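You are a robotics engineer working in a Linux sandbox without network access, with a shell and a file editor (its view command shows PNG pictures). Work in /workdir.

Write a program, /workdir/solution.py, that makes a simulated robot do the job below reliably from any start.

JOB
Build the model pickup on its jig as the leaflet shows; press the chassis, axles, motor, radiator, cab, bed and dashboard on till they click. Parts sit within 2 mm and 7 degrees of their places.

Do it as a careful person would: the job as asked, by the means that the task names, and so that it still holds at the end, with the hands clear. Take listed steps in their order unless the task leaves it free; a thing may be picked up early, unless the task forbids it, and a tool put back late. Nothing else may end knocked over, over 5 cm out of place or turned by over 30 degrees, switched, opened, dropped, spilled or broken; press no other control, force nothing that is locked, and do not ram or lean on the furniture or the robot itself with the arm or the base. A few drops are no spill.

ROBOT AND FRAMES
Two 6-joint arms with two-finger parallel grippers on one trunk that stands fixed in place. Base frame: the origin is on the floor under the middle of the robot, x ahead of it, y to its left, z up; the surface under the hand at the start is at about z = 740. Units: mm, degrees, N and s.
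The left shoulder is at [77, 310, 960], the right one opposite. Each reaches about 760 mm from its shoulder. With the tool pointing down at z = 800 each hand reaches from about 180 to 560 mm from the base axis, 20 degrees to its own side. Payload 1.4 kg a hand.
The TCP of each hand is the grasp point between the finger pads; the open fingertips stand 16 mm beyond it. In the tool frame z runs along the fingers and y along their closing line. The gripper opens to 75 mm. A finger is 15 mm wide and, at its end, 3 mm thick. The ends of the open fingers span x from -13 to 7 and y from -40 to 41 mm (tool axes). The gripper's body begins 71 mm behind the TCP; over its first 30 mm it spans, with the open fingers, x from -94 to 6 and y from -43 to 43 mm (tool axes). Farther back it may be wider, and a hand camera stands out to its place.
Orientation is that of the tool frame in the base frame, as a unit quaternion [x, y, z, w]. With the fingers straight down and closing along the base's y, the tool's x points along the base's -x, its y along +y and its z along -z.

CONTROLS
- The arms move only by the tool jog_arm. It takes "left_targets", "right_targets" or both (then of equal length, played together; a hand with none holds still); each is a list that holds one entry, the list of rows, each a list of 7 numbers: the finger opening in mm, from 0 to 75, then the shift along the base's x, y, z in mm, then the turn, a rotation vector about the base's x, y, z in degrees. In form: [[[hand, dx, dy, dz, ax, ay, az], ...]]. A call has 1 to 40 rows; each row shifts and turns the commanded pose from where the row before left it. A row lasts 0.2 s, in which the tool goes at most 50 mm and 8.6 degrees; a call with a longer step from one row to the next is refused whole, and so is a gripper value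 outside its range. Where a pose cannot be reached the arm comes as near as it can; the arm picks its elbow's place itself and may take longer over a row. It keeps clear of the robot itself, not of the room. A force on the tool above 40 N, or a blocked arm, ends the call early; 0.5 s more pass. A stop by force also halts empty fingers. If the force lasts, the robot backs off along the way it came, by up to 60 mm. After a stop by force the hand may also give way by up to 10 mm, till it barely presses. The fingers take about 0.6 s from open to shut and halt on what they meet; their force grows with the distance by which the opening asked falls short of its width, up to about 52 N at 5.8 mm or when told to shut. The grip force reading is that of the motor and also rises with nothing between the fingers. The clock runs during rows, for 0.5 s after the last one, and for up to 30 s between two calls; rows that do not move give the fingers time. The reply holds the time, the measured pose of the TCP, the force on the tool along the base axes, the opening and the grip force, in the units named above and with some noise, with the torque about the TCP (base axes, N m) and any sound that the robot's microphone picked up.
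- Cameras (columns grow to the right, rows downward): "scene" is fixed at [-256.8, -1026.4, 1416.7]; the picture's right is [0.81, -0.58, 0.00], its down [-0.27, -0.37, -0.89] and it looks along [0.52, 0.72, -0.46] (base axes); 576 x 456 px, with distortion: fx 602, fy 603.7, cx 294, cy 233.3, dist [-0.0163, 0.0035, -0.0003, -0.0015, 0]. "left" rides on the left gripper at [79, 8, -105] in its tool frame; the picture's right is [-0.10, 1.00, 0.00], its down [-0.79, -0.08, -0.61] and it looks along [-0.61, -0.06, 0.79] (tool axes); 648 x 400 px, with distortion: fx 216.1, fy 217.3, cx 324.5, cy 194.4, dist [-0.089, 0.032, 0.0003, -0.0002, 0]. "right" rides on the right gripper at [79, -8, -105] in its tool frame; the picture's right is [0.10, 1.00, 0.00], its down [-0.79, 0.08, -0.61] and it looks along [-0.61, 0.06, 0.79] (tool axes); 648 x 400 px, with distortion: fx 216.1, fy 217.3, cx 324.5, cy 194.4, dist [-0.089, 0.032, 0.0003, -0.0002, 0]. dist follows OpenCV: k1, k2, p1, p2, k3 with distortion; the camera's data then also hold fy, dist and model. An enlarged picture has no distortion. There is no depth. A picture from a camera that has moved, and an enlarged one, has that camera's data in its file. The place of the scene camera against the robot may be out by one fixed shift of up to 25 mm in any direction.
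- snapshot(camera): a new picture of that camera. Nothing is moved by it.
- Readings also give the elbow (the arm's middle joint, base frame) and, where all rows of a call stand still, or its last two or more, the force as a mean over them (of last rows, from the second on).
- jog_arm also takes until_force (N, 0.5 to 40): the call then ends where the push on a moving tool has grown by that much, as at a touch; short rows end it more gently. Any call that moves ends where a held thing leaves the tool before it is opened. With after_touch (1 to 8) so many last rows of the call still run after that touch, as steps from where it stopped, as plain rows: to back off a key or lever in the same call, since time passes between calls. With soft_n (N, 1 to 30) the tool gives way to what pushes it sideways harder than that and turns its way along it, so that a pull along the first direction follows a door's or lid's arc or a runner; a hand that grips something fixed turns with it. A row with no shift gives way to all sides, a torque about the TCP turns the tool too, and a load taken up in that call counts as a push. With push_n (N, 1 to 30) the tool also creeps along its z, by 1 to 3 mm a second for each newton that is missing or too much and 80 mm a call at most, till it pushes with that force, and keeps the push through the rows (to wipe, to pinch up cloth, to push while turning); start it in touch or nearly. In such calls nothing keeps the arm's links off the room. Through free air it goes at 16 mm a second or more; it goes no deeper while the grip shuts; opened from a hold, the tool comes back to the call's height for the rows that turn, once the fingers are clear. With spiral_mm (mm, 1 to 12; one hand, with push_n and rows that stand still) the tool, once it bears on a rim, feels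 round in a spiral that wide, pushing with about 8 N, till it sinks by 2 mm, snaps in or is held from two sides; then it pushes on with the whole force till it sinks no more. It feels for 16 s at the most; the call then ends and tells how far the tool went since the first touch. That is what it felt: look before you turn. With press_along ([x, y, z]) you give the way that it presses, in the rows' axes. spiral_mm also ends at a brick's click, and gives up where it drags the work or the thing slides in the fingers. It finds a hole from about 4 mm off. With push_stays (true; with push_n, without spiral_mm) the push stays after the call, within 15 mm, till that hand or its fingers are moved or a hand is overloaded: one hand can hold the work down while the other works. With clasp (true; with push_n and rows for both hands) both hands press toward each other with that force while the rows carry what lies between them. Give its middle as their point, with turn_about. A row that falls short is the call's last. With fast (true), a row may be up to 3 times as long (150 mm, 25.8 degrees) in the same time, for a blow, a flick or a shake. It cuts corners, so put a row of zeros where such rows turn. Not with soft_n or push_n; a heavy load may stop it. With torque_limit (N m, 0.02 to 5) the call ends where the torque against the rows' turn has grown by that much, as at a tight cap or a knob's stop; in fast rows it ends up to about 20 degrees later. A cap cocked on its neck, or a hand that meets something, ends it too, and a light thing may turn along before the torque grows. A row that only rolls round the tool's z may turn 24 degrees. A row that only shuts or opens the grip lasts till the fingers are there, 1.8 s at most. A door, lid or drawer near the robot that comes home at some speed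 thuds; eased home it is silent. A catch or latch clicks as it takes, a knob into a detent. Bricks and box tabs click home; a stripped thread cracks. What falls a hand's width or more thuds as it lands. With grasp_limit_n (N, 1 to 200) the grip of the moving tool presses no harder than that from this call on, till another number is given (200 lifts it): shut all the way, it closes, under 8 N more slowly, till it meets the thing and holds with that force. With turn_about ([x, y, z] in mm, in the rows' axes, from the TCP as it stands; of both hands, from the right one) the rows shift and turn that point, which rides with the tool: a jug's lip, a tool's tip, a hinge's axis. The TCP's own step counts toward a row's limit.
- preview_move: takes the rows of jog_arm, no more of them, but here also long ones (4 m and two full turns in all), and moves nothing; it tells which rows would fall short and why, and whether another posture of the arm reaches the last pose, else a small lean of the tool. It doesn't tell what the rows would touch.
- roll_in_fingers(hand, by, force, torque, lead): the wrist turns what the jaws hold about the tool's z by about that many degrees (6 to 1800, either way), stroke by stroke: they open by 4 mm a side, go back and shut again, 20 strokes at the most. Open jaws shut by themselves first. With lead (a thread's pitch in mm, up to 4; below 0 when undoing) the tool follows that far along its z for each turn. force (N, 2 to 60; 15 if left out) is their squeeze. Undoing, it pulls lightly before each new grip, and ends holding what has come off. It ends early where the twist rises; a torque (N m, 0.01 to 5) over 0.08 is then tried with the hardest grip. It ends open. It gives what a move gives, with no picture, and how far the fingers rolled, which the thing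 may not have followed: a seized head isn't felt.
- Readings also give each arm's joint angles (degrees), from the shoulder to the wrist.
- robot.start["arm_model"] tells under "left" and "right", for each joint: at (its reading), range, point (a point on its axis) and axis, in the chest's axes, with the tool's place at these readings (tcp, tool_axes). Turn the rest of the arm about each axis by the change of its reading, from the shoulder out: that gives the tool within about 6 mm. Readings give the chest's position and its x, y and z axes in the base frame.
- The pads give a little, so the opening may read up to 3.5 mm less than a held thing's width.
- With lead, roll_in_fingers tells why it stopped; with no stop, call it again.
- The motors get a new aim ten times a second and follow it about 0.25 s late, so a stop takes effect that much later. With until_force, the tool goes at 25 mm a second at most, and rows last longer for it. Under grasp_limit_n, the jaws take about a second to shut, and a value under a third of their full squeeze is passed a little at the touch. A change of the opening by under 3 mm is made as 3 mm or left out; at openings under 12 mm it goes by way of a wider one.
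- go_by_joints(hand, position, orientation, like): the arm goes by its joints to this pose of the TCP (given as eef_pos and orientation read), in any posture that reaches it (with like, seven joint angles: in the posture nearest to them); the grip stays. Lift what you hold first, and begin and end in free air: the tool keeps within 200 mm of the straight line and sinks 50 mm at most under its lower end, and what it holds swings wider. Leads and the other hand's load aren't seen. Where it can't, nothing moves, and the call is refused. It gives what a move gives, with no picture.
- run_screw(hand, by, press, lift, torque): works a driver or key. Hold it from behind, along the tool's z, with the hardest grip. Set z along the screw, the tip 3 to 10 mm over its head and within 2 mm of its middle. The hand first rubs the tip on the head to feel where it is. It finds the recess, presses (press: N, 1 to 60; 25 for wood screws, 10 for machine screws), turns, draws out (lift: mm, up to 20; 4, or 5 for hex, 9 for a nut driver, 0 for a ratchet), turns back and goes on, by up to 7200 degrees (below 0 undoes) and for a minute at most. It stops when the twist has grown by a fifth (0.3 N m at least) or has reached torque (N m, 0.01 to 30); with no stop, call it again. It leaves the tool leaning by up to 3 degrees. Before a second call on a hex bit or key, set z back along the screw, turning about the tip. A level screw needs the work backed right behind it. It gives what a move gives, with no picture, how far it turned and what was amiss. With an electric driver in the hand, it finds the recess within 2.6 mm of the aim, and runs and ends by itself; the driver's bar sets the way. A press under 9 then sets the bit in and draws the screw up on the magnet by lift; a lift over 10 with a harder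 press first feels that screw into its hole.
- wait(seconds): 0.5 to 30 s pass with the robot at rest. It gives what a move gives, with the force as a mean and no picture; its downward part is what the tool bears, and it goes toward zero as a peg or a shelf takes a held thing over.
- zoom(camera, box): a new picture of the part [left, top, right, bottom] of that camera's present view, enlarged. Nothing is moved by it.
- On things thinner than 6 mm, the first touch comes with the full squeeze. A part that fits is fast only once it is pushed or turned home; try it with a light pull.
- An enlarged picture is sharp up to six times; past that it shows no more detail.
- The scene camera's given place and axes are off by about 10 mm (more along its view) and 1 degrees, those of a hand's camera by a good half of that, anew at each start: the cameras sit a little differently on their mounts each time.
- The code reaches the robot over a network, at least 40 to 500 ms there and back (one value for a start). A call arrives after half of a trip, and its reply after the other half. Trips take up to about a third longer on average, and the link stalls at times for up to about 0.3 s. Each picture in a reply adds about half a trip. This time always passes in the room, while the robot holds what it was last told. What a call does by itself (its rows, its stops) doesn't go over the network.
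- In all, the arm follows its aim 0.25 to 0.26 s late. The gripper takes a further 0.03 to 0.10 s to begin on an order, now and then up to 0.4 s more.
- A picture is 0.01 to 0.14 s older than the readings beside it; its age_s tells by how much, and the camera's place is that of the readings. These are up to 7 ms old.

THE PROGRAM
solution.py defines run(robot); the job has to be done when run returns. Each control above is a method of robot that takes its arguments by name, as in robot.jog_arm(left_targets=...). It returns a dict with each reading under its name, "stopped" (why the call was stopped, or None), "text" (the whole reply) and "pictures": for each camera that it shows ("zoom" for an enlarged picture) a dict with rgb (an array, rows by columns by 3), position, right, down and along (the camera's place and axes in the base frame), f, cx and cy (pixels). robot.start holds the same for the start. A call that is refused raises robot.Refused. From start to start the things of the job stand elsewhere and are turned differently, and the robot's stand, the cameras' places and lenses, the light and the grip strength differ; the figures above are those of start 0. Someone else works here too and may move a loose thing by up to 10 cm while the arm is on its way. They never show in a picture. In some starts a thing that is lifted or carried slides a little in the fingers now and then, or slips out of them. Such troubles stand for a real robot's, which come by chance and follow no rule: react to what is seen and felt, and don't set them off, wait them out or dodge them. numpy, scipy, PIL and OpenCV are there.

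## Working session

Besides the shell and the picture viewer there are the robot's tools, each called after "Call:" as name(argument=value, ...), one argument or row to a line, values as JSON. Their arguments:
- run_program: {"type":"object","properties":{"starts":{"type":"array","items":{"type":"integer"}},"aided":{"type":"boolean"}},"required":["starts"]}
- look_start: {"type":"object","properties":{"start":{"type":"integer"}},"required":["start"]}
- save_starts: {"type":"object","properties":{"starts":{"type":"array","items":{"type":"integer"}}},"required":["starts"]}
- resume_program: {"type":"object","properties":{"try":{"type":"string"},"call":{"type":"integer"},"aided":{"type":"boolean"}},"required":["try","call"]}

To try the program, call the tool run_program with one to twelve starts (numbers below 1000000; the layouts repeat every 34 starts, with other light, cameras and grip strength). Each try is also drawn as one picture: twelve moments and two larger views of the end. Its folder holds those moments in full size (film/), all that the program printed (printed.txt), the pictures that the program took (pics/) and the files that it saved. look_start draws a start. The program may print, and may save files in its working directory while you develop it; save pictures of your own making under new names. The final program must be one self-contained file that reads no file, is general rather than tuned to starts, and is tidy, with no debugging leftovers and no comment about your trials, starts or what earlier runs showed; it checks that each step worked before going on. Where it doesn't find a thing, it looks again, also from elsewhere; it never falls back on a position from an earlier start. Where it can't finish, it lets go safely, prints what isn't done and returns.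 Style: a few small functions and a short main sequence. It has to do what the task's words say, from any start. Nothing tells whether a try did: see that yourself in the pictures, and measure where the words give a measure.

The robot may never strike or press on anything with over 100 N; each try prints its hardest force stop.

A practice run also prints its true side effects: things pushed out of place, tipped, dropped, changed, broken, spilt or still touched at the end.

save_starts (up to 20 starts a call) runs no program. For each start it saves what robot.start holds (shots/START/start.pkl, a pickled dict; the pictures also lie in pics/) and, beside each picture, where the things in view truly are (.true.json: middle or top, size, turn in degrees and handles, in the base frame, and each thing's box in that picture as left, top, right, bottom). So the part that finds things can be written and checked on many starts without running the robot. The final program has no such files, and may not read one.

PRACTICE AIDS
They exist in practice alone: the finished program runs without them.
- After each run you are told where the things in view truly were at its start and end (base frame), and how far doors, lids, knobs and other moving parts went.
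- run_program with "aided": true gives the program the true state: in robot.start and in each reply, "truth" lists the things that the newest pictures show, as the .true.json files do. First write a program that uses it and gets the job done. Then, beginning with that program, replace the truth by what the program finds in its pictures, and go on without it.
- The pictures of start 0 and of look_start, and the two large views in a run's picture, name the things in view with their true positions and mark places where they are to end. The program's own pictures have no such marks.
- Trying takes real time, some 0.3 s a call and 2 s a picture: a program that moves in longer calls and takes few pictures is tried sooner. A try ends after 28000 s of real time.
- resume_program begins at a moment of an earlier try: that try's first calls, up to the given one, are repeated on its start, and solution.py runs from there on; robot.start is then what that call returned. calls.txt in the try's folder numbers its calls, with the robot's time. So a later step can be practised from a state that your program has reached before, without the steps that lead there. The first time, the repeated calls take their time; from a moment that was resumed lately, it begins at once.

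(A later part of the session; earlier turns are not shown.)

```bash
cd /workdir && export OMP_NUM_THREADS=1 OPENBLAS_NUM_THREADS=1 && cat src/08_bench.py && timeout 300 python dev/pw.py 059_start28/s1403.pkl; ls runs/059_start28/o | tail -8
```

```text
# ---------------------------------------------------------------- the bench and the room on it

@dataclass(eq=False)
class Thing:
    kind: Kind
    pose: np.ndarray
    quality: float = 0.0
    built_in: bool = False

    @property
    def loose(self):
        return self.kind in PARTS and not self.built_in

    @property
    def samples(self):
        """Some points all over it."""
        return apply(self.pose, self.kind.shape.cloud[::len(self.kind.shape.cloud) // 30])

    @property
    def inner(self):
        """Points just under its skin."""
        return apply(self.pose, self.kind.shape.skin[:, :3] - 1.3 * self.kind.shape.skin[:, 3:6])

    @property
    def middle(self):
        return apply(self.pose, self.kind.shape.middle)

    @property
    def evidence(self):
        """How much of the pictures it explains; parts stand upright more often than not."""
        eyes = apply(inv(self.pose), self.middle + 500 * (spin(2, [0, 120, 240]) @ spin(1, 30))[:, :3, 2])
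        length = np.mean([self.kind.shape.seen_edges(eye)[:, 3].sum() for eye in eyes])
        return (self.quality - 0.4 + 0.04 * (self.pose[2, 2] > 0.9)) * length ** 0.6

    @property
    def footprint(self):
        return cv2.convexHull(apply(self.pose, self.kind.shape.outline)[:, :2].astype(np.float32))[:, 0]

    @property
    def heights(self):
        return np.percentile(apply(self.pose, self.kind.shape.outline)[:, 2], (0, 100))


def on_mat(points, margin):
    return (abs(points[..., 0] - MAT_DEPTH / 2) < MAT_DEPTH / 2 + margin) & (abs(points[..., 1]) < MAT_HALF_WIDTH + margin)


def ground(points):
    """Height of the mat or the table under points."""
    return np.where(on_mat(points, 3), 0.0, -MAT_THICKNESS)


def room_in(shape, frame, points, reach):
    """How near the points come to a shape, up to the reach."""
    local = apply(inv(frame), points)
    near = ((local > shape.corners.min(0) - reach) & (local < shape.corners.max(0) + reach)).all(1)
    return shape.depth(local[near], reach).min(initial=reach)


def room_below(corners, frames):
    points = apply(frames, corners)
    return (points[..., 2] - ground(points)).min(-1)


def settled(kind, frame):
    """The pose in which a part comes to rest on the bare bench when it is let go in this one."""
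    rests = np.array([rest for rest, _ in kind.rests])[:, None] @ kind.turns
    up = max(rests[..., 2, :3].reshape(-1, 3), key=lambda up: up @ frame[2, :3])
    frame = stepped(kind.shape, frame, np.r_[0, 0, 0, Rotation.align_vectors([Z], [frame[:3, :3] @ up])[0].as_rotvec(degrees=True)])
    return moved(frame, -room_below(kind.shape.outline, frame) * Z)


def drop_of(thing, points):
    """How far a thing can fall before it meets the bench or the points."""
    heights = np.arange(0, room_below(thing.kind.shape.outline, thing.pose) + 2, 2)
    return next((height for height in heights if room_in(thing.kind.shape, moved(thing.pose, -height * Z), points, 2) < 1), max(heights, default=0))


def arm_balls(arm, q):
    """Middles of balls of 55 mm that cover the forearm."""
    frames = links(arm.side, q)
    elbow, wrist = (apply(arm.calibration.base, frames[k][..., :3, 3]) for k in (2, 3))
    return np.stack([wrist + share * (elbow - wrist) for share in (0, 0.25, 0.5)], -2)


def room_at_shelf(shape, frames):
    """How near a shape, in poses of the base frame, comes to the shoulders and to the shelf on which they stand."""
    x, _, z = np.moveaxis(apply(frames, shape.edges[::2, :3]), -1, 0)
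    return np.minimum(np.maximum(x - 162, z - 860), x - 130).min(-1)


def room_at_trunk(arm, tools, shape, held=np.eye(4)):
    """The same for a shape at an arm's tool: truly, and by the readings, with which the robot guards itself."""
    room = room_at_shelf(shape, inv(arm.calibration.base) @ tools @ held)
    return room if (room > 45).all() else np.minimum(room + 3, room_at_shelf(shape, links(arm.side, arm.joints(tools))[-1] @ held) - 4)


def room_from(things, spots):
    """How far spots lie outside of the things' footprints."""
    footprints = [thing.footprint for thing in things]
    return np.array([min((-cv2.pointPolygonTest(footprint, tuple(spot), True) for footprint in footprints), default=99)
                     for spot in spots[:, :2].tolist()])


def parked(arm):
    """The tool's pose, in the base frame, when the arm is out of the way."""
    return tool_down((250, -430 * arm.side, 1000))


class Bench:
    """What stands on the table, and the arms' ways over it."""
    LIFTS = ((-99, 0), *itertools.product((50, 80, 115, 150), (0, 0.2)), *itertools.product((80, 130, 180), (0.4, 0.7, 1)))

    def __init__(self, arms):
        self.arms = arms
        self.things, self.clutter, self.slots = [], np.zeros((0, 3)), []
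        self.suspects, self.failed_moves, self.truck_lost = [], [], False

    def all_of(self, kind):
        return [thing for thing in self.things if thing.kind is kind]

    @property
    def truck(self):
        """The jig and the parts on it."""
        return self.all_of(JIG) + [thing for thing in self.things if thing.built_in]

    @property
    def model(self):
        """The parts as they are to stand."""
        return [Thing(slot.kind, slot.place) for slot in self.slots]

    def move_truck(self, frame):
        jig, *parts = self.truck
        for part in parts:
            part.pose = frame @ inv(jig.pose) @ part.pose
        jig.pose = frame

    def add(self, things):
        self.things += things
        self.clutter = self.clutter[room_from(things, self.clutter) > 12]

    def missing(self, kinds):
        counts = {kind: kind.count - len(self.all_of(kind)) for kind in kinds}
        return {kind: count for kind, count in counts.items() if count > 0}

    def beside(self, thing):
        """The other things, which it cannot reach into. The wheels stand in slots of the rack."""
        return [other for other in self.things if other is not thing and (other.kind, thing.kind) != (RACK, WHEEL)]

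    def around(self, *but):
        return [(thing.kind.shape, thing.pose) for thing in self.things if thing not in but]

    def points(self, *but):
        return np.vstack([self.clutter, *(apply(frame, shape.cloud) for shape, frame in self.around(*but))])

    def room_on_way(self, arm, postures, points, shapes):
        """The least room of the arm and of the shapes at its tool in these postures."""
        tools, least = arm.calibration.tool(postures, 0), 15.0
        for tool, balls in zip(tools, arm_balls(arm, postures)):
            for shape, held in shapes:
                high = points[points[:, 2] > apply(tool @ held, shape.outline)[:, 2].min() - least]
                least = min(least, room_in(shape, tool @ held, high, least), room_below(shape.outline, tool @ held))
            high = points[points[:, 2] > balls[:, 2].min() - 70]
            least = min(least, norm(high[:, None] - balls, axis=2).min(initial=np.inf) - 55)
        return min(least, *(room_at_trunk(arm, tools, *shape).min() for shape in shapes))

    def way_to(self, arm, tool):
        """The postures on the lowest way that rises clear of things before it crosses over, or None.
        A long way leads over anything that may have been moved."""
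        points, start, goal, ways = self.points(arm.load), arm.q, arm.exact_joints(tool), []
        needed = self.room_on_way(arm, np.array([start, goal]), points, arm.shapes()) - 1
        for height, share in self.LIFTS[int(norm(step_to(arm.tool, tool)[:2]) > 60):]:
            stops = [start, *(arm.raised(q, height, share) for q in (start, goal)), goal]
            legs = [np.linspace(a, b, int(abs(b - a).max() / 2.5) + 2) for a, b in zip(stops, stops[1:])]
            if joint_margin(np.vstack(legs)).min() > min(0, joint_margin(start) - 1):
                up, over, down = (self.room_on_way(arm, leg, points, arm.shapes()) for leg in legs)
                if min(up, over, down) >= min(needed - 1, 2):
                    ways.append((max(needed - up, needed - down, (14 - over) / 4), stops))
                    if ways[-1][0] <= 0:
                        break
        if not ways:
            return None
        stops = min(ways, key=lambda way: way[0])[1]
        return [q for last, q in zip(stops, stops[1:]) if abs(q - last).max() > 0.01] or [goal]

    def travel(self, arm, tool, alone=False):
        """Moves an arm through free air to a pose, with the other one out of the way."""
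        for other in self.arms:
            if other is not arm and not alone:
                self.park(other)
        for stride in (30 if arm.load else 40, 15):
            way = self.way_to(arm, tool)
            arrived = way and arm.through(way, rest=2, stride=stride)
            if arm.held_up:
                arm.straight(moved(arm.tool, 40 * Z))
                raise Mishap("the hand has met something")
            if arrived:
                return arm.anchor()
            if room_at_trunk(arm, arm.tool, *arm.shapes()[0]) < 5:
                arm.straight(moved(arm.tool, 20 * arm.calibration.base[:3, 0]))
        raise Mishap("the arm has no free way")

    def park(self, arm):
        if norm(arm.reading[:3, 3] - parked(arm)[:3, 3]) > 50:
            self.travel(arm, arm.calibration.base @ parked(arm), alone=True)

    def vantages(self, arm, spots, distance):
        """Reachable tool poses in which the camera looks at one of the spots past the fingers, and sees some of the mat."""
        angles = np.array(list(itertools.product(range(-165, 180, 15), range(-45, 60, 15), (-30, 0, 30))))
        tools = tool_down((0, 0, 0), *angles.T)
        cameras = tools @ arm.calibration.mount
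        places = np.array(spots)[:, None] - apply(cameras, [distance * unit(np.array([0, -0.45, 1]))])[:, 0]
        tools = pose(places, tools[:, :3, :3]).reshape(-1, 4, 4)
        tools = tools[(arm.margin(tools) > 5) & ((inv(arm.calibration.base) @ tools @ arm.calibration.mount)[:, 0, 3] > 175)]
        tools = tools[room_below(hand_shape(OPEN).outline, tools) > 50]
        mat = np.array([(x, y, 0) for x in range(30, 331, 60) for y in range(-330, 331, 60)])
        return tools[worth_of_sight(tools @ arm.calibration.mount, mat)[0].sum(1) > 3]

    def go_and_look(self, arm, tools, spots, views, around=(), least=0):
        """Takes a picture from the one of the poses that adds most to what the views show of the spots.
        The things around must leave more than the least share of them in sight."""
        cameras = tools @ arm.calibration.mount
        worth, ways = worth_of_sight(cameras, spots)
        for view in views:
            known, known_ways = worth_of_sight(view.camera[None], spots)
            worth *= 1 - 0.95 * np.minimum(known, 1) * np.exp(5 * ((ways * known_ways).sum(-1) - 1))
        worth = worth.mean(1) * (1 - abs(arm.rough_joints(tools) - arm.q).max(1, initial=0) / 600)
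        points, shapes, checked = self.points(), [*arm.shapes(), (hand_shape(OPEN), pose())], set()
        while worth.max(initial=0) > 0:
            k = worth.argmax()
            if k in checked and self.way_to(arm, tools[k]):
                self.travel(arm, tools[k])
                if arm.opening != OPEN:
                    arm.grip(OPEN)
                return arm.look()
            share = k not in checked and unhidden(spots, cameras[k, :3, 3], around).mean()
            worth[k] *= share > least and self.room_on_way(arm, arm.joints(tools[k:k + 1]), points, shapes) >= 15 and min(1, 1.2 * share)
            checked.add(k)
        return None


def worth_of_sight(cameras, spots):
    """How well cameras see spots (steeply, from near by, and clear of the hand), and from which directions."""
    local, ways = apply(inv(cameras), spots), unit(cameras[:, None, :3, 3] - spots)
    x, y = np.moveaxis(local[..., :2] / np.maximum(local[..., 2:], 1), -1, 0)
    free = (abs(x) < 1.4) & (y > -0.85) & (y < np.where(abs(x) > 0.9, 0.8, -0.05))
    return free * np.clip((ways[..., 2] - 0.4) / 0.35, 0, 1) * 300 / np.maximum(norm(local, axis=-1), 250), ways
[382.7 368.1   5.7] [ 216.1 -116.6   42.2] [-278.2   88.6 -748.5] [('leaflet', array([410. ,  -0.8, 133.2])), ('rack', array([216. , 300.4,   5.9]))]
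start
 grip 41 [ 0.  -0.5 -0.9] [-0.   9.6 20.7] c1.4 right 24/30 raw inf now inf | left 24/30 raw 1.5 now inf |
 grip 1358 [ 0.  -0.6 -0.8] [ 1.5 32.  18.8] c9.1 right 28/38 raw inf now inf | left 28/38 raw 1.8 now inf |
 grip 1368 [ 0.  -0.5 -0.9] [ 1.5 29.6 20.7] c9.1 right 24/30 raw inf now inf | left 24/30 raw 0.9 now inf |
goal
 grip 224 [ 0.9  0.  -0.5] [-15.7   0.   13.9] c4.1 right -90/60 raw inf now inf | left -90/60 raw 23.2 now inf |
 grip 225 [ 0.9  0.  -0.5] [-13.5   0.   12.6] c2.7 right -90/60 raw inf now inf | left -90/60 raw 23.3 now inf |
 grip 226 [ 0.9  0.  -0.5] [-11.3   0.   11.4] c2.2 right -90/60 raw inf now inf | left -90/60 raw 23.4 now inf |
 grip 227 [ 0.9  0.  -0.5] [-7.4  0.   9.1] c2.2 right -90/60 raw inf now inf | left -90/60 raw 23.7 now inf |
 grip 228 [ 0.9  0.  -0.5] [-3.1  0.   6.6] c2.2 right -90/60 raw inf now inf | left -90/60 raw 24.3 now inf |
 grip 254 [ 0.5  0.  -0.9] [-9.6  0.  20.7] c3.8 right -90/30 raw 4.0 now inf | left -90/30 raw inf now inf |
 grip 255 [ 0.5  0.  -0.9] [-8.4  0.  18.5] c2.9 right -90/30 raw 4.0 now inf | left -90/30 raw inf now inf |
 grip 256 [ 0.5  0.  -0.9] [-7.1  0.  16.3] c2.4 right -90/30 raw 3.9 now inf | left -90/30 raw inf now inf |
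 grip 257 [ 0.5  0.  -0.9] [-4.9  0.  12.4] c2.2 right -90/30 raw 3.8 now inf | left -90/30 raw inf now inf |
 grip 258 [ 0.5  0.  -0.9] [-2.4  0.   8.1] c2.2 right -90/30 raw 3.6 now inf | left -90/30 raw inf now inf |
 grip 263 [ 0.5  0.  -0.9] [-0.6  0.   9.1] c2.2 right 90/30 raw 4.7 now inf | left 90/30 raw inf now inf |
 grip 264 [ 0.3  0.  -0.9] [-6.9  0.  22.1] c3.8 right -90/20 raw 1.3 now inf | left -90/20 raw inf now inf |
 grip 265 [ 0.3  0.  -0.9] [-6.1  0.  19.8] c2.9 right -90/20 raw 1.3 now inf | left -90/20 raw inf now inf |
 grip 266 [ 0.3  0.  -0.9] [-5.2  0.  17.4] c2.4 right -90/20 raw 1.3 now inf | left -90/20 raw inf now inf |
 grip 267 [ 0.3  0.  -0.9] [-3.7  0.  13.2] c2.2 right -90/20 raw 1.3 now inf | left -90/20 raw inf now inf |
 grip 268 [ 0.3  0.  -0.9] [-2.   0.   8.5] c2.2 right -90/20 raw 1.2 now inf | left -90/20 raw inf now inf |
 grip 269 [ 0.3  0.  -0.9] [-5.   0.  22.8] c3.8 right 90/20 raw 1.4 now inf | left 90/20 raw inf now inf |
 grip 270 [ 0.3  0.  -0.9] [-4.2  0.  20.4] c2.9 right 90/20 raw 1.3 now inf | left 90/20 raw inf now inf |
 grip 271 [ 0.3  0.  -0.9] [-3.3  0.  18.1] c2.4 right 90/20 raw 1.3 now inf | left 90/20 raw inf now inf |
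 grip 272 [ 0.3  0.  -0.9] [-1.8  0.  13.9] c2.2 right 90/20 raw 1.2 now inf | left 90/20 raw inf now inf |
 grip 273 [ 0.3  0.  -0.9] [-0.1  0.   9.2] c2.2 right 90/20 raw 1.1 now inf | left 90/20 raw inf now inf |
 grip 274 [ 0.2  0.  -1. ] [-4.   0.  23.1] c3.8 right -90/10 raw 0.4 now inf | left -90/10 raw inf now inf |
 grip 275 [ 0.2  0.  -1. ] [-3.6  0.  20.6] c3.1 right -90/10 raw 0.4 now inf | left -90/10 raw inf now inf |
< truncated lines 279-299 >
...-90/10 raw 0.2 now inf | left -90/10 raw inf now inf |
 grip 297 [-0.2  0.  -1. ] [ 0.4  0.  14.1] c2.2 right -90/10 raw 0.2 now inf | left -90/10 raw inf now inf |
 grip 298 [-0.2  0.  -1. ] [-0.5  0.   9.1] c2.2 right -90/10 raw 0.2 now inf | left -90/10 raw inf now inf |
 grip 299 [-0.2  0.  -1. ] [ 4.   0.  23.1] c3.8 right 90/10 raw 0.2 now inf | left 90/10 raw inf now inf |
 grip 300 [-0.2  0.  -1. ] [ 3.6  0.  20.6] c2.9 right 90/10 raw 0.2 now inf | left 90/10 raw inf now inf |
 grip 301 [-0.2  0.  -1. ] [ 3.2  0.  18.1] c2.4 right 90/10 raw 0.2 now inf | left 90/10 raw inf now inf |
 grip 302 [-0.2  0.  -1. ] [ 2.4  0.  13.7] c2.2 right 90/10 raw 0.2 now inf | left 90/10 raw inf now inf |
 grip 303 [-0.2  0.  -1. ] [1.5 0.  8.8] c2.2 right 90/10 raw 0.2 now inf | left 90/10 raw inf now inf |
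 grip 304 [-0.3  0.  -0.9] [ 5.   0.  22.8] c3.8 right -90/20 raw 0.7 now 17.1 | left -90/20 raw inf now inf |
 grip 305 [-0.3  0.  -0.9] [ 4.2  0.  20.4] c2.9 right -90/20 raw 0.7 now inf | left -90/20 raw inf now inf |
 grip 306 [-0.3  0.  -0.9] [ 3.3  0.  18.1] c2.3 right -90/20 raw 0.7 now inf | left -90/20 raw inf now inf |
 grip 307 [-0.3  0.  -0.9] [ 1.8  0.  13.9] c2.2 right -90/20 raw 0.7 now inf | left -90/20 raw inf now inf |
 grip 308 [-0.3  0.  -0.9] [0.1 0.  9.2] c2.2 right -90/20 raw 0.7 now inf | left -90/20 raw inf now inf |
 grip 309 [-0.3  0.  -0.9] [ 6.9  0.  22.1] c3.8 right 90/20 raw 0.7 now 16.4 | left 90/20 raw inf now inf |
 grip 310 [-0.3  0.  -0.9] [ 6.1  0.  19.8] c2.9 right 90/20 raw 0.7 now inf | left 90/20 raw inf now inf |
 grip 311 [-0.3  0.  -0.9] [ 5.2  0.  17.4] c2.3 right 90/20 raw 0.7 now inf | left 90/20 raw inf now inf |
 grip 312 [-0.3  0.  -0.9] [ 3.7  0.  13.2] c2.2 right 90/20 raw 0.7 now inf | left 90/20 raw inf now inf |
 grip 313 [-0.3  0.  -0.9] [2.  0.  8.5] c2.2 right 90/20 raw 0.7 now inf | left 90/20 raw inf now inf |
 grip 314 [-0.5  0.  -0.9] [ 7.9  0.  21.7] c4.1 right -90/30 raw 1.7 now 12.9 | left -90/30 raw inf now inf |
 grip 315 [-0.5  0.  -0.9] [ 6.6  0.  19.5] c2.8 right -90/30 raw 1.7 now 18.4 | left -90/30 raw inf now inf |
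 grip 316 [-0.5  0.  -0.9] [ 5.4  0.  17.3] c2.2 right -90/30 raw 1.7 now inf | left -90/30 raw inf now inf |
 grip 317 [-0.5  0.  -0.9] [ 3.1  0.  13.4] c2.2 right -90/30 raw 1.7 now inf | left -90/30 raw inf now inf |
 grip 318 [-0.5  0.  -0.9] [0.6 0.  9.1] c2.2 right -90/30 raw 1.7 now inf | left -90/30 raw inf now inf |
 grip 319 [-0.5  0.  -0.9] [ 9.6  0.  20.7] c4.1 right 90/30 raw 1.7 now 9.6 | left 90/30 raw inf now inf |
 grip 320 [-0.5  0.  -0.9] [ 8.4  0.  18.5] c2.8 right 90/30 raw 1.7 now 18.5 | left 90/30 raw inf now inf |
 grip 321 [-0.5  0.  -0.9] [ 7.1  0.  16.3] c2.2 right 90/30 raw 1.7 now inf | left 90/30 raw inf now inf |
 grip 322 [-0.5  0.  -0.9] [ 4.9  0.  12.4] c2.2 right 90/30 raw 1.7 now inf | left 90/30 raw inf now inf |
 grip 323 [-0.5  0.  -0.9] [2.4 0.  8.1] c2.2 right 90/30 raw 1.7 now inf | left 90/30 raw inf now inf |
 grip 324 [-0.6  0.  -0.8] [10.5  0.  20. ] c5.2 right -90/40 raw 4.1 now 11.3 | left -90/40 raw inf now inf |
 grip 325 [-0.6  0.  -0.8] [ 8.9  0.  18.1] c2.8 right -90/40 raw 4.1 now 20.2 | left -90/40 raw inf now inf |
 grip 326 [-0.6  0.  -0.8] [ 7.3  0.  16.2] c2.2 right -90/40 raw 4.1 now inf | left -90/40 raw inf now inf |
 grip 327 [-0.6  0.  -0.8] [ 4.4  0.  12.8] c2.2 right -90/40 raw 4.1 now inf | left -90/40 raw inf now inf |
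 grip 328 [-0.6  0.  -0.8] [1.2 0.  8.9] c2.2 right -90/40 raw 4.1 now inf | left -90/40 raw inf now inf |
 grip 329 [-0.6  0.  -0.8] [12.   0.  18.8] c5.2 right 90/40 raw 4.1 now 9.1 | left 90/40 raw inf now inf |
 grip 330 [-0.6  0.  -0.8] [10.4  0.  16.8] c2.8 right 90/40 raw 4.1 now 15.5 | left 90/40 raw inf now inf |
 grip 331 [-0.6  0.  -0.8] [ 8.8  0.  14.9] c2.2 right 90/40 raw 4.1 now inf | left 90/40 raw inf now inf |
 grip 332 [-0.6  0.  -0.8] [ 5.9  0.  11.5] c2.2 right 90/40 raw 4.1 now inf | left 90/40 raw inf now inf |
 grip 333 [-0.6  0.  -0.8] [2.7 0.  7.7] c2.2 right 90/40 raw 4.1 now inf | left 90/40 raw inf now inf |
 grip 334 [-0.8  0.  -0.6] [12.8  0.  18. ] c6.0 right -90/50 raw 9.8 now 15.1 | left -90/50 raw inf now inf |
 grip 335 [-0.8  0.  -0.6] [10.8  0.  16.4] c2.8 right -90/50 raw 9.8 now 20.1 | left -90/50 raw inf now inf |
 grip 336 [-0.8  0.  -0.6] [ 8.9  0.  14.8] c2.2 right -90/50 raw 9.8 now inf | left -90/50 raw inf now inf |
 grip 337 [-0.8  0.  -0.6] [ 5.5  0.  11.9] c2.2 right -90/50 raw 9.8 now inf | left -90/50 raw inf now inf |
 grip 338 [-0.8  0.  -0.6] [1.7 0.  8.7] c2.2 right -90/50 raw 9.8 now inf | left -90/50 raw inf now inf |
 grip 339 [-0.8  0.  -0.6] [14.   0.  16.5] c6.0 right 90/50 raw 9.9 now 13.1 | left 90/50 raw inf now inf |
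 grip 340 [-0.8  0.  -0.6] [12.1  0.  14.9] c2.8 right 90/50 raw 9.9 now 18.1 | left 90/50 raw inf now inf |
 grip 341 [-0.8  0.  -0.6] [10.2  0.  13.3] c2.2 right 90/50 raw 9.9 now inf | left 90/50 raw inf now inf |
 grip 342 [-0.8  0.  -0.6] [ 6.8  0.  10.4] c2.2 right 90/50 raw 9.9 now inf | left 90/50 raw inf now inf |
 grip 343 [-0.8  0.  -0.6] [2.9 0.  7.2] c2.2 right 90/50 raw 9.9 now inf | left 90/50 raw inf now inf |
 grip 348 [-0.9  0.  -0.5] [13.5  0.  12.6] c2.7 right 90/60 raw 23.7 now 29.8 | left 90/60 raw inf now inf |
 grip 349 [-0.9  0.  -0.5] [11.3  0.  11.4] c2.2 right 90/60 raw 23.6 now 38.7 | left 90/60 raw inf now inf |
 grip 350 [-0.9  0.  -0.5] [7.4 0.  9.1] c2.2 right 90/60 raw 23.5 now inf | left 90/60 raw inf now inf |
 grip 351 [-0.9  0.  -0.5] [3.1 0.  6.6] c2.2 right 90/60 raw 23.3 now inf | left 90/60 raw inf now inf |
 grip 578 [ 0.9  0.  -0.5] [-11.7   0.   13.9] c2.7 right -90/60 raw inf now inf | left -90/60 raw 23.4 now inf |
 grip 579 [ 0.9  0.  -0.5] [-9.5  0.  12.6] c2.2 right -90/60 raw inf now inf | left -90/60 raw 23.5 now inf |
 grip 580 [ 0.9  0.  -0.5] [-7.3  0.  11.4] c2.2 right -90/60 raw inf now inf | left -90/60 raw 23.7 now inf |
 grip 581 [ 0.9  0.  -0.5] [-3.4  0.   9.1] c2.2 right -90/60 raw inf now inf | left -90/60 raw 24.2 now inf |
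 grip 582 [ 0.9  0.  -0.5] [0.9 0.  6.6] c2.2 right -90/60 raw inf now inf | left -90/60 raw 26.0 now inf |
 grip 608 [ 0.5  0.  -0.9] [-5.6  0.  20.7] c2.9 right -90/30 raw 3.8 now inf | left -90/30 raw inf now inf |
 grip 609 [ 0.5  0.  -0.9] [-4.4  0.  18.5] c2.5 right -90/30 raw 3.7 now inf | left -90/30 raw inf now inf |
 grip 610 [ 0.5  0.  -0.9] [-3.1  0.  16.3] c2.2 right -90/30 raw 3.7 now inf | left -90/30 raw inf now inf |
 grip 611 [ 0.5  0.  -0.9] [-0.9  0.  12.4] c2.2 right -90/30 raw 3.6 now inf | left -90/30 raw inf now inf |
 grip 612 [ 0.5  0.  -0.9] [1.6 0.  8.1] c2.2 right -90/30 raw 3.4 now inf | left -90/30 raw inf now inf |
 grip 616 [ 0.5  0.  -0.9] [ 0.9  0.  13.4] c2.2 right 90/30 raw 4.9 now inf | left 90/30 raw inf now inf |
 grip 617 [ 0.5  0.  -0.9] [3.4 0.  9.1] c2.2 right 90/30 raw 4.1 now inf | left 90/30 raw inf now inf |
 grip 618 [ 0.3  0.  -0.9] [-2.9  0.  22.1] c3.3 right -90/20 raw 1.2 now 13.5 | left -90/20 raw inf now inf |
 grip 619 [ 0.3  0.  -0.9] [-2.1  0.  19.8] c2.6 right -90/20 raw 1.2 now 13.5 | left -90/20 raw inf now inf |
 grip 620 [ 0.3  0.  -0.9] [-1.2  0.  17.4] c2.3 right -90/20 raw 1.2 now 13.5 | left -90/20 raw inf now inf |
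 grip 621 [ 0.3  0.  -0.9] [ 0.3  0.  13.2] c2.2 right -90/20 raw 1.2 now 13.4 | left -90/20 raw inf now inf |
 grip 622 [ 0.3  0.  -0.9] [2.  0.  8.5] c2.2 right -90/20 raw 1.2 now 13.4 | left -90/20 raw inf now inf |
 grip 623 [ 0.3  0.  -0.9] [-1.   0.  22.8] c3.3 right 90/20 raw 1.3 now inf | left 90/20 raw inf now inf |
 grip 624 [ 0.3  0.  -0.9] [-0.2  0.  20.4] c2.6 right 90/20 raw 1.2 now inf | left 90/20 raw inf now inf |
 grip 625 [ 0.3  0.  -0.9] [ 0.7  0.  18.1] c2.3 right 90/20 raw 1.2 now inf | left 90/20 raw inf now inf |
 grip 626 [ 0.3  0.  -0.9] [ 2.2  0.  13.9] c2.2 right 90/20 raw 1.1 now inf | left 90/20 raw inf now inf |
 grip 627 [ 0.3  0.  -0.9] [3.9 0.  9.2] c2.2 right 90/20 raw 1.0 now inf | left 90/20 raw inf now inf |
 grip 628 [ 0.2  0.  -1. ] [-0.   0.  23.1] c3.8 right -90/10 raw 0.3 now 6.1 | left -90/10 raw inf now inf |
 grip 629 [ 0.2  0.  -1. ] [ 0.4  0.  20.6] c2.8 right -90/10 raw 0.3 now 6.1 | left -90/10 raw inf now inf |
 grip 630 [ 0.2  0.  -1. ] [ 0.8  0.  18.1] c2.4 right -90/10 raw 0.3 now 6.1 | left -90/10 raw inf now inf |
 grip 631 [ 0.2  0.  -1. ] [ 1.6  0.  13.7] c2.2 right -90/10 raw 0.3 now 6.1 | left -90/10 raw inf now inf |
 grip 632 [ 0.2  0.  -1. ] [2.5 0.  8.8] c2.2 right -90/10 raw 0.3 now 6.1 | left -90/10 raw inf now inf |
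 grip 633 [ 0.2  0.  -1. ] [ 1.9  0.  23.4] c3.8 right 90/10 raw 0.3 now inf | left 90/10 raw inf now inf |
 grip 634 [ 0.2  0.  -1. ] [ 2.4  0.  20.9] c2.8 right 90/10 raw 0.3 now inf | left 90/10 raw inf now inf |
 grip 635 [ 0.2  0.  -1. ] [ 2.8  0.  18.5] c2.4 right 90/10 raw 0.3 now inf | left 90/10 raw inf now inf |
 grip 636 [ 0.2  0.  -1. ] [ 3.6  0.  14.1] c2.2 right 90/10 raw 0.3 now inf | left 90/10 raw inf now inf |
 grip 637 [ 0.2  0.  -1. ] [4.5 0.  9.1] c2.2 right 90/10 raw 0.2 now inf | left 90/10 raw inf now inf |
 grip 638 [ 0.  0. -1.] [ 3.   0.  23.5] c4.6 right -90/0 raw 0.1 now 4.9 | left -90/0 raw inf now inf |
 grip 639 [ 0.  0. -1.] [ 3.  0. 21.] c3.5 right -90/0 raw 0.1 now 4.9 | left -90/0 raw inf now inf |
 grip 640 [ 0.  0. -1.] [ 3.   0.  18.5] c2.6 right -90/0 raw 0.1 now 4.9 | left -90/0 raw inf now inf |
 grip 641 [ 0.  0. -1.] [ 3.  0. 14.] c2.3 right -90/0 raw 0.1 now 4.9 | left -90/0 raw inf now inf |
 grip 642 [ 0.  0. -1.] [3. 0. 9.] c2.3 right -90/0 raw 0.1 now 4.9 | left -90/0 raw inf now inf |
 grip 643 [ 0.  0. -1.] [ 5.   0.  23.5] c3.8 right 90/0 raw 0.1 now inf | left 90/0 raw inf now inf |
 grip 644 [ 0.  0. -1.] [ 5.  0. 21.] c3.1 right 90/0 raw 0.0 now inf | left 90/0 raw inf now inf |
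 grip 645 [ 0.  0. -1.] [ 5.   0.  18.5] c2.4 right 90/0 raw 0.0 now inf | left 90/0 raw inf now inf |
 grip 646 [ 0.  0. -1.] [ 5.  0. 14.] c2.2 right 90/0 raw 0.0 now inf | left 90/0 raw inf now inf |
 grip 647 [ 0.  0. -1.] [5. 0. 9.] c2.2 right 90/0 raw 0.0 now inf | left 90/0 raw inf now inf |
 grip 648 [-0.2  0.  -1. ] [ 6.1  0.  23.4] c6.0 right -90/10 raw 0.2 now 4.8 | left -90/10 raw inf now inf |
 grip 649 [-0.2  0.  -1. ] [ 5.6  0.  20.9] c3.8 right -90/10 raw 0.2 now 6.0 | left -90/10 raw inf now inf |
 grip 650 [-0.2  0.  -1. ] [ 5.2  0.  18.5] c2.8 right -90/10 raw 0.2 now 6.3 | left -90/10 raw inf now inf |
 grip 651 [-0.2  0.  -1. ] [ 4.4  0.  14.1] c2.5 right -90/10 raw 0.2 now 6.8 | left -90/10 raw inf now inf |
 grip 652 [-0.2  0.  -1. ] [3.5 0.  9.1] c2.5 right -90/10 raw 0.2 now 8.0 | left -90/10 raw inf now inf |
 grip 653 [-0.2  0.  -1. ] [ 8.   0.  23.1] c6.0 right 90/10 raw 0.2 now 7.7 | left 90/10 raw inf now inf |
 grip 654 [-0.2  0.  -1. ] [ 7.6  0.  20.6] c3.3 right 90/10 raw 0.2 now 18.3 | left 90/10 raw inf now inf |
 grip 655 [-0.2  0.  -1. ] [ 7.2  0.  18.1] c2.4 right 90/10 raw 0.2 now inf | left 90/10 raw inf now inf |
 grip 656 [-0.2  0.  -1. ] [ 6.4  0.  13.7] c2.2 right 90/10 raw 0.2 now inf | left 90/10 raw inf now inf |
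 grip 657 [-0.2  0.  -1. ] [5.5 0.  8.8] c2.2 right 90/10 raw 0.2 now inf | left 90/10 raw inf now inf |
 grip 658 [-0.3  0.  -0.9] [ 8.2  0.  20.4] c6.0 right -90/20 raw 0.7 now 6.8 | left -90/20 raw inf now inf |
 grip 659 [-0.3  0.  -0.9] [ 7.3  0.  18.1] c2.9 right -90/20 raw 0.7 now 9.5 | left -90/20 raw inf now inf |
 grip 660 [-0.3  0.  -0.9] [ 5.8  0.  13.9] c2.5 right -90/20 raw 0.7 now 13.6 | left -90/20 raw inf now inf |
 grip 661 [-0.3  0.  -0.9] [4.1 0.  9.2] c2.5 right -90/20 raw 0.7 now 15.2 | left -90/20 raw inf now inf |
 grip 662 [-0.3  0.  -0.9] [10.1  0.  19.8] c4.6 right 90/20 raw 0.7 now 5.7 | left 90/20 raw inf now inf |
 grip 663 [-0.3  0.  -0.9] [ 9.2  0.  17.4] c2.6 right 90/20 raw 0.7 now 12.8 | left 90/20 raw inf now inf |
 grip 664 [-0.3  0.  -0.9] [ 7.7  0.  13.2] c2.2 right 90/20 raw 0.7 now inf | left 90/20 raw inf now inf |
 grip 665 [-0.3  0.  -0.9] [6.  0.  8.5] c2.2 right 90/20 raw 0.7 now inf | left 90/20 raw inf now inf |
 grip 666 [-0.5  0.  -0.9] [10.6  0.  19.5] c6.0 right -90/30 raw 1.7 now 7.0 | left -90/30 raw inf now inf |
 grip 667 [-0.5  0.  -0.9] [ 9.4  0.  17.3] c3.1 right -90/30 raw 1.7 now 10.9 | left -90/30 raw inf now inf |
 grip 668 [-0.5  0.  -0.9] [ 7.1  0.  13.4] c2.5 right -90/30 raw 1.7 now 19.1 | left -90/30 raw inf now inf |
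 grip 669 [-0.5  0.  -0.9] [4.6 0.  9.1] c2.5 right -90/30 raw 1.7 now inf | left -90/30 raw inf now inf |
 grip 670 [-0.5  0.  -0.9] [12.4  0.  18.5] c5.2 right 90/30 raw 1.7 now 4.0 | left 90/30 raw inf now inf |
 grip 671 [-0.5  0.  -0.9] [11.1  0.  16.3] c2.6 right 90/30 raw 1.7 now 7.2 | left 90/30 raw inf now inf |
 grip 672 [-0.5  0.  -0.9] [ 8.9  0.  12.4] c2.2 right 90/30 raw 1.7 now inf | left 90/30 raw inf now inf |
 grip 673 [-0.5  0.  -0.9] [6.4 0.  8.1] c2.2 right 90/30 raw 1.7 now inf | left 90/30 raw inf now inf |
 grip 674 [-0.6  0.  -0.8] [12.9  0.  18.1] c6.0 right -90/40 raw 4.1 now 7.8 | left -90/40 raw inf now inf |
 grip 675 [-0.6  0.  -0.8] [11.3  0.  16.2] c3.5 right -90/40 raw 4.1 now 12.3 | left -90/40 raw inf now inf |
 grip 676 [-0.6  0.  -0.8] [ 8.4  0.  12.8] c2.5 right -90/40 raw 4.1 now inf | left -90/40 raw inf now inf |
 grip 677 [-0.6  0.  -0.8] [5.2 0.  8.9] c2.5 right -90/40 raw 4.1 now inf | left -90/40 raw inf now inf |
 grip 678 [-0.6  0.  -0.8] [14.4  0.  16.8] c6.0 right 90/40 raw 4.1 now 5.9 | left 90/40 raw inf now inf |
 grip 679 [-0.6  0.  -0.8] [12.8  0.  14.9] c3.1 right 90/40 raw 4.1 now 8.4 | left 90/40 raw inf now inf |
 grip 680 [-0.6  0.  -0.8] [ 9.9  0.  11.5] c2.2 right 90/40 raw 4.1 now inf | left 90/40 raw inf now inf |
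 grip 681 [-0.6  0.  -0.8] [6.7 0.  7.7] c2.2 right 90/40 raw 4.1 now inf | left 90/40 raw inf now inf |
 grip 682 [-0.8  0.  -0.6] [12.9  0.  14.8] c3.5 right -90/50 raw 9.8 now 15.7 | left -90/50 raw inf now inf |
 grip 683 [-0.8  0.  -0.6] [ 9.5  0.  11.9] c2.5 right -90/50 raw 9.8 now inf | left -90/50 raw inf now inf |
 grip 684 [-0.8  0.  -0.6] [5.7 0.  8.7] c2.5 right -90/50 raw 9.8 now inf | left -90/50 raw inf now inf |
 grip 685 [-0.8  0.  -0.6] [14.2  0.  13.3] c3.5 right 90/50 raw 9.9 now 13.6 | left 90/50 raw inf now inf |
 grip 686 [-0.8  0.  -0.6] [10.8  0.  10.4] c2.2 right 90/50 raw 9.9 now inf | left 90/50 raw inf now inf |
 grip 687 [-0.8  0.  -0.6] [6.9 0.  7.2] c2.2 right 90/50 raw 9.9 now inf | left 90/50 raw inf now inf |
 grip 691 [-0.9  0.  -0.5] [15.3  0.  11.4] c3.5 right 90/60 raw 23.7 now 26.5 | left 90/60 raw inf now inf |
 grip 692 [-0.9  0.  -0.5] [11.4  0.   9.1] c2.2 right 90/60 raw 23.6 now 41.7 | left 90/60 raw inf now inf |
 grip 693 [-0.9  0.  -0.5] [7.1 0.  6.6] c2.2 right 90/60 raw 23.4 now inf | left 90/60 raw inf now inf |
150_inspect_bumper_0.jpg
150_inspect_bumper_1.jpg
151_inspect_bumper.pkl
151_inspect_bumper_0.jpg
151_inspect_bumper_1.jpg
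152_inspect_bumper.pkl
152_inspect_bumper_0.jpg
152_inspect_bumper_1.jpg
```

```bash
cd /workdir && cat src/05_arm.py
```

```text
# ---------------------------------------------------------------- the arms

CAMERA_MOUNT = {1: pose((79.1, -7.9, -104.6), turn((-30.57, -27.72, 81.05))),
                -1: pose((79.1, 7.9, -104.6), turn((-28.45, -31.36, 91.71)))}
OPEN = 75
STIFFNESS, FLEX = 1000 * np.array([80, 80, 80, 10, 10, 10]), 0.22


class Mishap(Exception):
    """Something did not go as planned."""


def turning(axes, levers):
    """The steps, as columns, of points at the ends of levers that turn by a degree about axes."""
    return np.swapaxes(np.concatenate([np.radians(np.cross(axes, levers)), axes + 0 * levers], -1), -1, -2)


class Calibration:
    """Maps an arm's readings to true poses in the world, learnt from the camera's sights of the grid.

    Its values: the shoulder's pose (6), the joints' zeros (6), their give under gravity (6), their
    backlash (6) and the camera's seat on its mount (6). The joints make up for the shift that their
    zeros give the TCP in the home posture.
    """
    USUAL = np.r_[np.zeros(12), 0, 0.05, 0, 0.45, 0.4, 0, -0.13, 0, 0, 0, -0.04, 0, np.zeros(6)]
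    DOUBT = np.r_[200, 200, 6, 1, 1, 1, 1, 1, 1, 3, 2, 2, 1e-3, 0.06, 0.06, 0.2, 0.5, 1e-3,
                  0.03, 0.01, 0.01, 0.01, 0.02, 0.02, 5, 5, 5, 0.6, 0.6, 0.6]
    SCATTER = np.diag([0.4, 0.4, 0.25, 0.06, 0.06, 0.07]) ** 2
    HOME = np.array([0, 6, 100, 74, 90, 0])

    def __init__(self, side):
        self.side, self.values, self.sights = side, self.USUAL.copy(), []
        self.spread, home = np.diag(self.DOUBT ** 2), links(side, self.HOME)
        self.making_up = -self.jacobian(home, home[-1][:3, 3]) * np.c_[[1, 1, 1, 0, 0, 0]]
        self.update_frames()

    def update_frames(self):
        self.base = moved(pose(shoulder(self.side) - (260, 0, MAT_HEIGHT)), self.values[:6]) @ pose(-shoulder(self.side))
        self.zeros, self.backlash = self.values[6:12], self.values[18:24]
        self.shift, self.mount = self.making_up[:3] @ self.zeros, moved(CAMERA_MOUNT[self.side], self.values[24:])

    def jacobian(self, frames, point):
        """The step of a point of the hand for a degree of each joint."""
        axes = np.stack([frame[..., :3, k] * (self.side if k != 1 else 1) for frame, k in zip(frames, (2, 1, 1, 1, 0, 2))], -2)
        return turning(axes, point[..., None, :] - np.stack([frame[..., :3, 3] for frame in frames[:6]], -2))

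    def effects(self, q, slack):
        """How the zeros, the give and the backlash turn the joints away from their readings."""
        frames, loads = links(self.side, np.maximum(q, (-np.inf, -np.inf, 25, -np.inf, -np.inf, -np.inf))), 0
        for link, middle, weight in ((1, (0, 0, 132), 12), (2, (-50, 0, 130), 10), (3, (0, 0, 50), 4), (5, (0, 0, 70), 10)):
            rise = self.jacobian(frames, (frames[link] @ (*middle, 1))[..., :3])[..., 2, :]
            loads = loads - np.degrees(rise) * weight / 1000 * (np.arange(6) <= link)
        zeros = np.eye(6) + np.linalg.solve(self.jacobian(frames, frames[-1][..., :3, 3]) + 1e-6 * np.eye(6), self.making_up)
        return np.concatenate([zeros, np.eye(6) * loads[..., None], np.eye(6) * (slack + 0 * q)[..., None]], -1)

    def tool(self, q, slack):
        return self.base @ links(self.side, q + self.effects(q, slack) @ self.values[6:24])[-1]

    def linear(self, q, effects):
        """Camera poses for the readings, and how they change with the values."""
        frames = [self.base @ frame for frame in links(self.side, q + effects @ self.values[6:24])]
        camera = frames[-1] @ self.mount
        base, seat = np.tile(np.eye(6), (2, len(q), 1, 1))
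        base[:, :, 3:] = turning(np.eye(3), camera[:, None, :3, 3] - apply(self.base, shoulder(self.side)))
        seat[:, :3, :3] = seat[:, 3:, 3:] = frames[-1][:, :3, :3]
        return camera, np.concatenate([base, self.jacobian(frames, camera[:, :3, 3]) @ effects, seat], 2)

    def doubt(self, q, slack):
        """Covariance of the camera's pose as told by a reading."""
        jacobian = self.linear(q[None], self.effects(q, slack)[None])[1][0]
        return jacobian @ self.spread @ jacobian.T + self.SCATTER

    def learn(self, q, slack, camera, spread):
        self.sights.append((q, self.effects(q, slack), camera, np.linalg.inv(spread + self.SCATTER)))
        q, effects, seen, weight = map(np.array, zip(*self.sights))
        for _ in range(3 if len(q) < 20 else 1):
            told, jacobian = self.linear(q, effects)
            error = step_to(told, seen)[..., None]
            surprise = (np.swapaxes(error, 1, 2) @ weight @ error) if len(q) > 8 else 0
            weighted = np.swapaxes(jacobian, 1, 2) @ (weight / np.sqrt(1 + surprise / 20))
            self.spread = np.linalg.inv((weighted @ jacobian).sum(0) + np.diag(self.DOUBT ** -2))
            self.values += self.spread @ ((weighted @ error).sum(0)[:, 0] - (self.values - self.USUAL) / self.DOUBT ** 2)
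            self.update_frames()


class Arm:
    """One arm, moved to poses of the world."""

    def __init__(self, robot, name):
        self.robot, self.name, self.side = robot, name, 1 if name == "right" else -1
        self.q, self.slack, self.clicks, self.mat = None, np.zeros(6), 0, np.log([90, 80, 120], dtype=np.float32)
        self.forget()
        self.note(robot.start)
        self.camera_as_told = apply(inv(self.reading), robot.start["pictures"][name]["position"])
        self.aim, self.adrift, self.opening = self.reading, True, OPEN
        self.load, self.load_in_view, self.load_gap = None, None, 0

    def forget(self):
        """Begins its calibration anew."""
        self.calibration, self.last_sight = Calibration(self.side), (np.zeros(6), np.zeros(6))

    def call(self, control, **arguments):
        """Works a control of the robot and takes note of what it heard and read."""
        reply = getattr(self.robot, control)(**arguments)
        self.clicks += sum(line.startswith("heard") and "snap" in line for line in reply["text"].splitlines())
        if self.name + "_eef_pos" in reply:
            self.note(reply)
        return reply

    def note(self, reply):
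        self.reading = pose(reply[self.name + "_eef_pos"], Rotation.from_quat(reply[self.name + "_orientation"]).as_matrix())
        q = joints_for(self.side, self.reading)
        if self.q is not None:
            self.slack = np.clip(self.slack + (q - self.q) / 0.14, -1, 1)
        self.q, self.gap, self.reply = q, reply[self.name + "_finger_gap"], reply
        self.force = np.array(reply.get(self.name + "_mean force", reply[self.name + "_ft_force"]))

    def remainder(self, q):
        """What the calibration left unexplained in the last sight; it holds only near that posture."""
        seen_at, step = self.last_sight
        return step * np.exp(-norm(q - seen_at) ** 2 / 25 ** 2)

    @property
    def tool(self):
        return moved(self.calibration.tool(self.q, self.slack), self.remainder(self.q))

    @property
    def held(self):
        """The load's pose in the tool's frame. It is kept in the camera's, in which it was seen."""
        return self.calibration.mount @ self.load_in_view

    def hold(self, load, held):
        self.load, self.load_in_view, self.load_gap = load, inv(self.calibration.mount) @ held, self.gap

    def release(self):
        """Gives up the load where it is."""
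        self.load.pose, self.load = self.tool @ self.held, None

    def rough_joints(self, tools):
        return joints_for(self.side, moved(inv(self.calibration.base) @ tools, -self.calibration.shift)) - self.calibration.zeros

    def joints(self, tools):
        """The joint readings at which the tool has these poses, backlash left aside."""
        q = rough = self.rough_joints(tools)
        for _ in range(3):
            q = q + (rough - self.rough_joints(self.calibration.tool(q, 0))).clip(-4, 4)
        return q

    def exact_joints(self, tool):
        q = self.joints(moved(tool, -self.remainder(self.rough_joints(tool))))
        way = q - (self.q + self.calibration.backlash * self.slack)
        return q - self.calibration.backlash * np.where(abs(way) > 0.03, np.sign(way), self.slack)

    def margin(self, tools):
        """How far the joints, as read and as they truly stand, are from their stops in these poses."""
        read, true = self.rough_joints(tools), joints_for(self.side, inv(self.calibration.base) @ tools)
        return np.min([joint_margin(read), joint_margin(true), read[..., 2] - STRETCHED - norm(self.calibration.shift)], 0)

    def shapes(self):
        """The hand and its load, each with its pose in the tool's frame."""
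        return [(hand_shape(round(max(self.gap, self.opening))), pose())] + ([(self.load.kind.shape, self.held)] if self.load else [])

    def raised(self, q, height, share):
        """The posture with the hand and its load at least at a height, and a share of the way to where it has most play."""
        tool = self.calibration.tool(q, 0)
        way = (apply(self.calibration.base, (330, -230 * self.side, 900)) - tool[:3, 3]) * (1, 1, 0)
        lowest = min(apply(tool @ held, shape.outline)[:, 2].min() for shape, held in self.shapes())
        step = share * way + Z * max(0, height - lowest)
        return self.joints(moved(tool, step)) if step.any() else q

    def play(self, aims):
        """Runs through commanded poses of the base frame; tells whether the arm kept up with them."""
        for first in range(0, len(aims), 40):
            path = np.array([self.aim, *aims[first:first + 40]])
            rows = np.c_[np.full(len(path) - 1, self.opening), step_to(path[:-1], path[1:])]
            reply = self.call("jog_arm", **{self.name + "_targets": [rows.round(4).tolist()]})
            stopped = reply["stopped"] or "short" in reply["text"]
            self.aim, self.adrift = (self.reading, True) if stopped else (path[-1], self.adrift)
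            if self.load and self.gap < max(self.load_gap - 5, self.load_gap / 2):
                name = self.load.kind.name
                self.release()
                raise Mishap(f"the {name} slipped out of the fingers")
            if stopped:
                return False
        return True

    def anchor(self):
        """After a stop the commanded pose is known only roughly; this sets it anew. Needs free air."""
        if self.adrift:
            try:
                reply = self.call("go_by_joints", hand=self.name, position=self.aim[:3, 3].tolist(), like=self.reply[self.name + "_joint angles"],
                                  orientation=Rotation.from_matrix(self.aim[:3, :3]).as_quat().tolist())
            except self.robot.Refused:
                return
            self.adrift = bool(reply["stopped"])

    def through(self, postures, rest=1, stride=40):
        """Moves by the joints through the postures, in rows of at most the stride."""
        aims, start = [], joints_for(self.side, self.aim)
        for goal in postures:
            count = 1
            while True:
                path = links(self.side, np.linspace(start, goal, count + 1))[-1]
                steps = step_to(path[:-1], path[1:])
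                need = max(norm(steps[:, :3], axis=1).max() / stride, norm(steps[:, 3:], axis=1).max() / 8.3)
                if need <= 1:
                    break
                count = max(count + 1, int(count * need))
            aims, start = aims + list(path[1:]), goal
        return self.play(aims + aims[-1:] * rest)

    def straight(self, goal, stride=15, rest=1):
        """Moves in a straight line to a pose. The aim stays as far ahead as it is, unless the hand is held up."""
        start = self.tool
        step = step_to(start, goal)
        count = int(norm(step[:3]) / 30) + 1
        between = [self.joints(moved(start, step * k / count)) for k in range(1, count)]
        self.through(np.array([*between, self.exact_joints(goal)]) + self.lead * (not self.held_up), rest, stride)

    @property
    def lead(self):
        """How far the joints' aim is ahead of them, which is what their friction takes."""
        return joints_for(self.side, self.aim) - self.q

    @property
    def held_up(self):
        """Whether the hand lags farther behind its aim than friction makes it."""
        return norm(step_to(self.aim, self.reading)[:3]) > 16

    def creep(self, goal, way, across, along):
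        """Goes on against the way to a pose nearby; while it misses by more than so much across and along
        the way, it backs up and comes again, unless something holds it up. Tells whether it got near."""
        run_up = self.joints(moved(goal, 10 * way)) - self.joints(goal)
        for gain, shares in ((1, (0.2, 0)), *[(0.6, (1, 0.6, 0.3, 0))] * 6):
            aim = joints_for(self.side, self.aim) + gain * (self.exact_joints(goal) - self.q)
            self.through([aim + share * run_up for share in shares], stride=6)
            miss = step_to(self.tool, goal)[:3]
            held_up = miss @ way < -3 and step_to(self.aim, self.reading)[:3] @ way > 10
            if held_up or norm(np.cross(miss, way)) < across and abs(miss @ way) < along:
                break
        return norm(miss) < 4

    def pushing(self, q, force, point):
        """The aim at which the soft joints, held up in a posture, push with a force at a point."""
        frames = [self.calibration.base @ frame for frame in links(self.side, q)]
        torque = np.degrees(force @ self.calibration.jacobian(frames, point - self.calibration.base[:3, :3] @ self.calibration.shift)[:3])
        return q + np.degrees(torque / STIFFNESS)

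    def grip(self, opening):
        self.opening = opening
        self.play([self.aim])

    def look(self):
        """A wide picture. The grid in it corrects the camera's pose and teaches the calibration."""
        for _ in range(3):
            picture = self.call("snapshot", camera=self.name)["pictures"][self.name]
            if norm(apply(self.reading, self.camera_as_told) - picture["position"]) < 0.9:
                break
            self.call("wait", seconds=0.5)
        view = View(picture, self.tool @ self.calibration.mount)
        view.hand = [(jaws_shape(round(self.gap)), self.tool)]
        view.mat = self.mat = mat_colour(view.rgb, self.mat)
        doubt = np.sqrt(np.diag(self.calibration.doubt(self.q, self.slack)))
        fit = camera_from_grid(view, (2 * doubt[2], 2 * doubt[3:].max()))
        if fit is None:
            return view
        told, view.camera = view.camera, fit[0]
        shift = cells_off(view) if doubt[:2].max() > 3.5 else np.zeros(2)
        view.camera = told if shift is None else moved(view.camera, -np.r_[shift, 0])
        if shift is None or (abs(step_to(told, view.camera)) > 6 * np.hypot(doubt, np.sqrt(np.diag(fit[1])))).any():
            view.camera = told
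            return view
        self.calibration.learn(self.q, self.slack, view.camera, fit[1])
        tool = self.calibration.tool(self.q, self.slack)
        told, scatter = tool @ self.calibration.mount, 4 * Calibration.SCATTER
        view.camera = moved(told, scatter @ np.linalg.solve(scatter + fit[1], step_to(told, view.camera)))
        self.last_sight = self.q, step_to(tool, view.camera @ inv(self.calibration.mount))
        view.sure, view.hand = True, [(jaws_shape(round(self.gap)), self.tool)]
        return view

    def enlarge(self, view, pixels):
        """An enlarged picture that holds some pixels of the wide view that was just taken."""
        pixels = np.clip(pixels, 0, view.size)
        low, high = pixels.min(0), pixels.max(0)
        half = view.size / 2 * np.clip(((high - low) / view.size).max(), 1 / 6, 1)
        middle = np.clip((low + high) / 2, half, view.size - half)
        box = np.r_[middle - half, middle + half].round().astype(int).tolist()
        close = View(self.call("zoom", camera=self.name, box=box)["pictures"]["zoom"], view.camera)
        close.sure, close.hand, close.mat = view.sure, view.hand, view.mat
        return close
```

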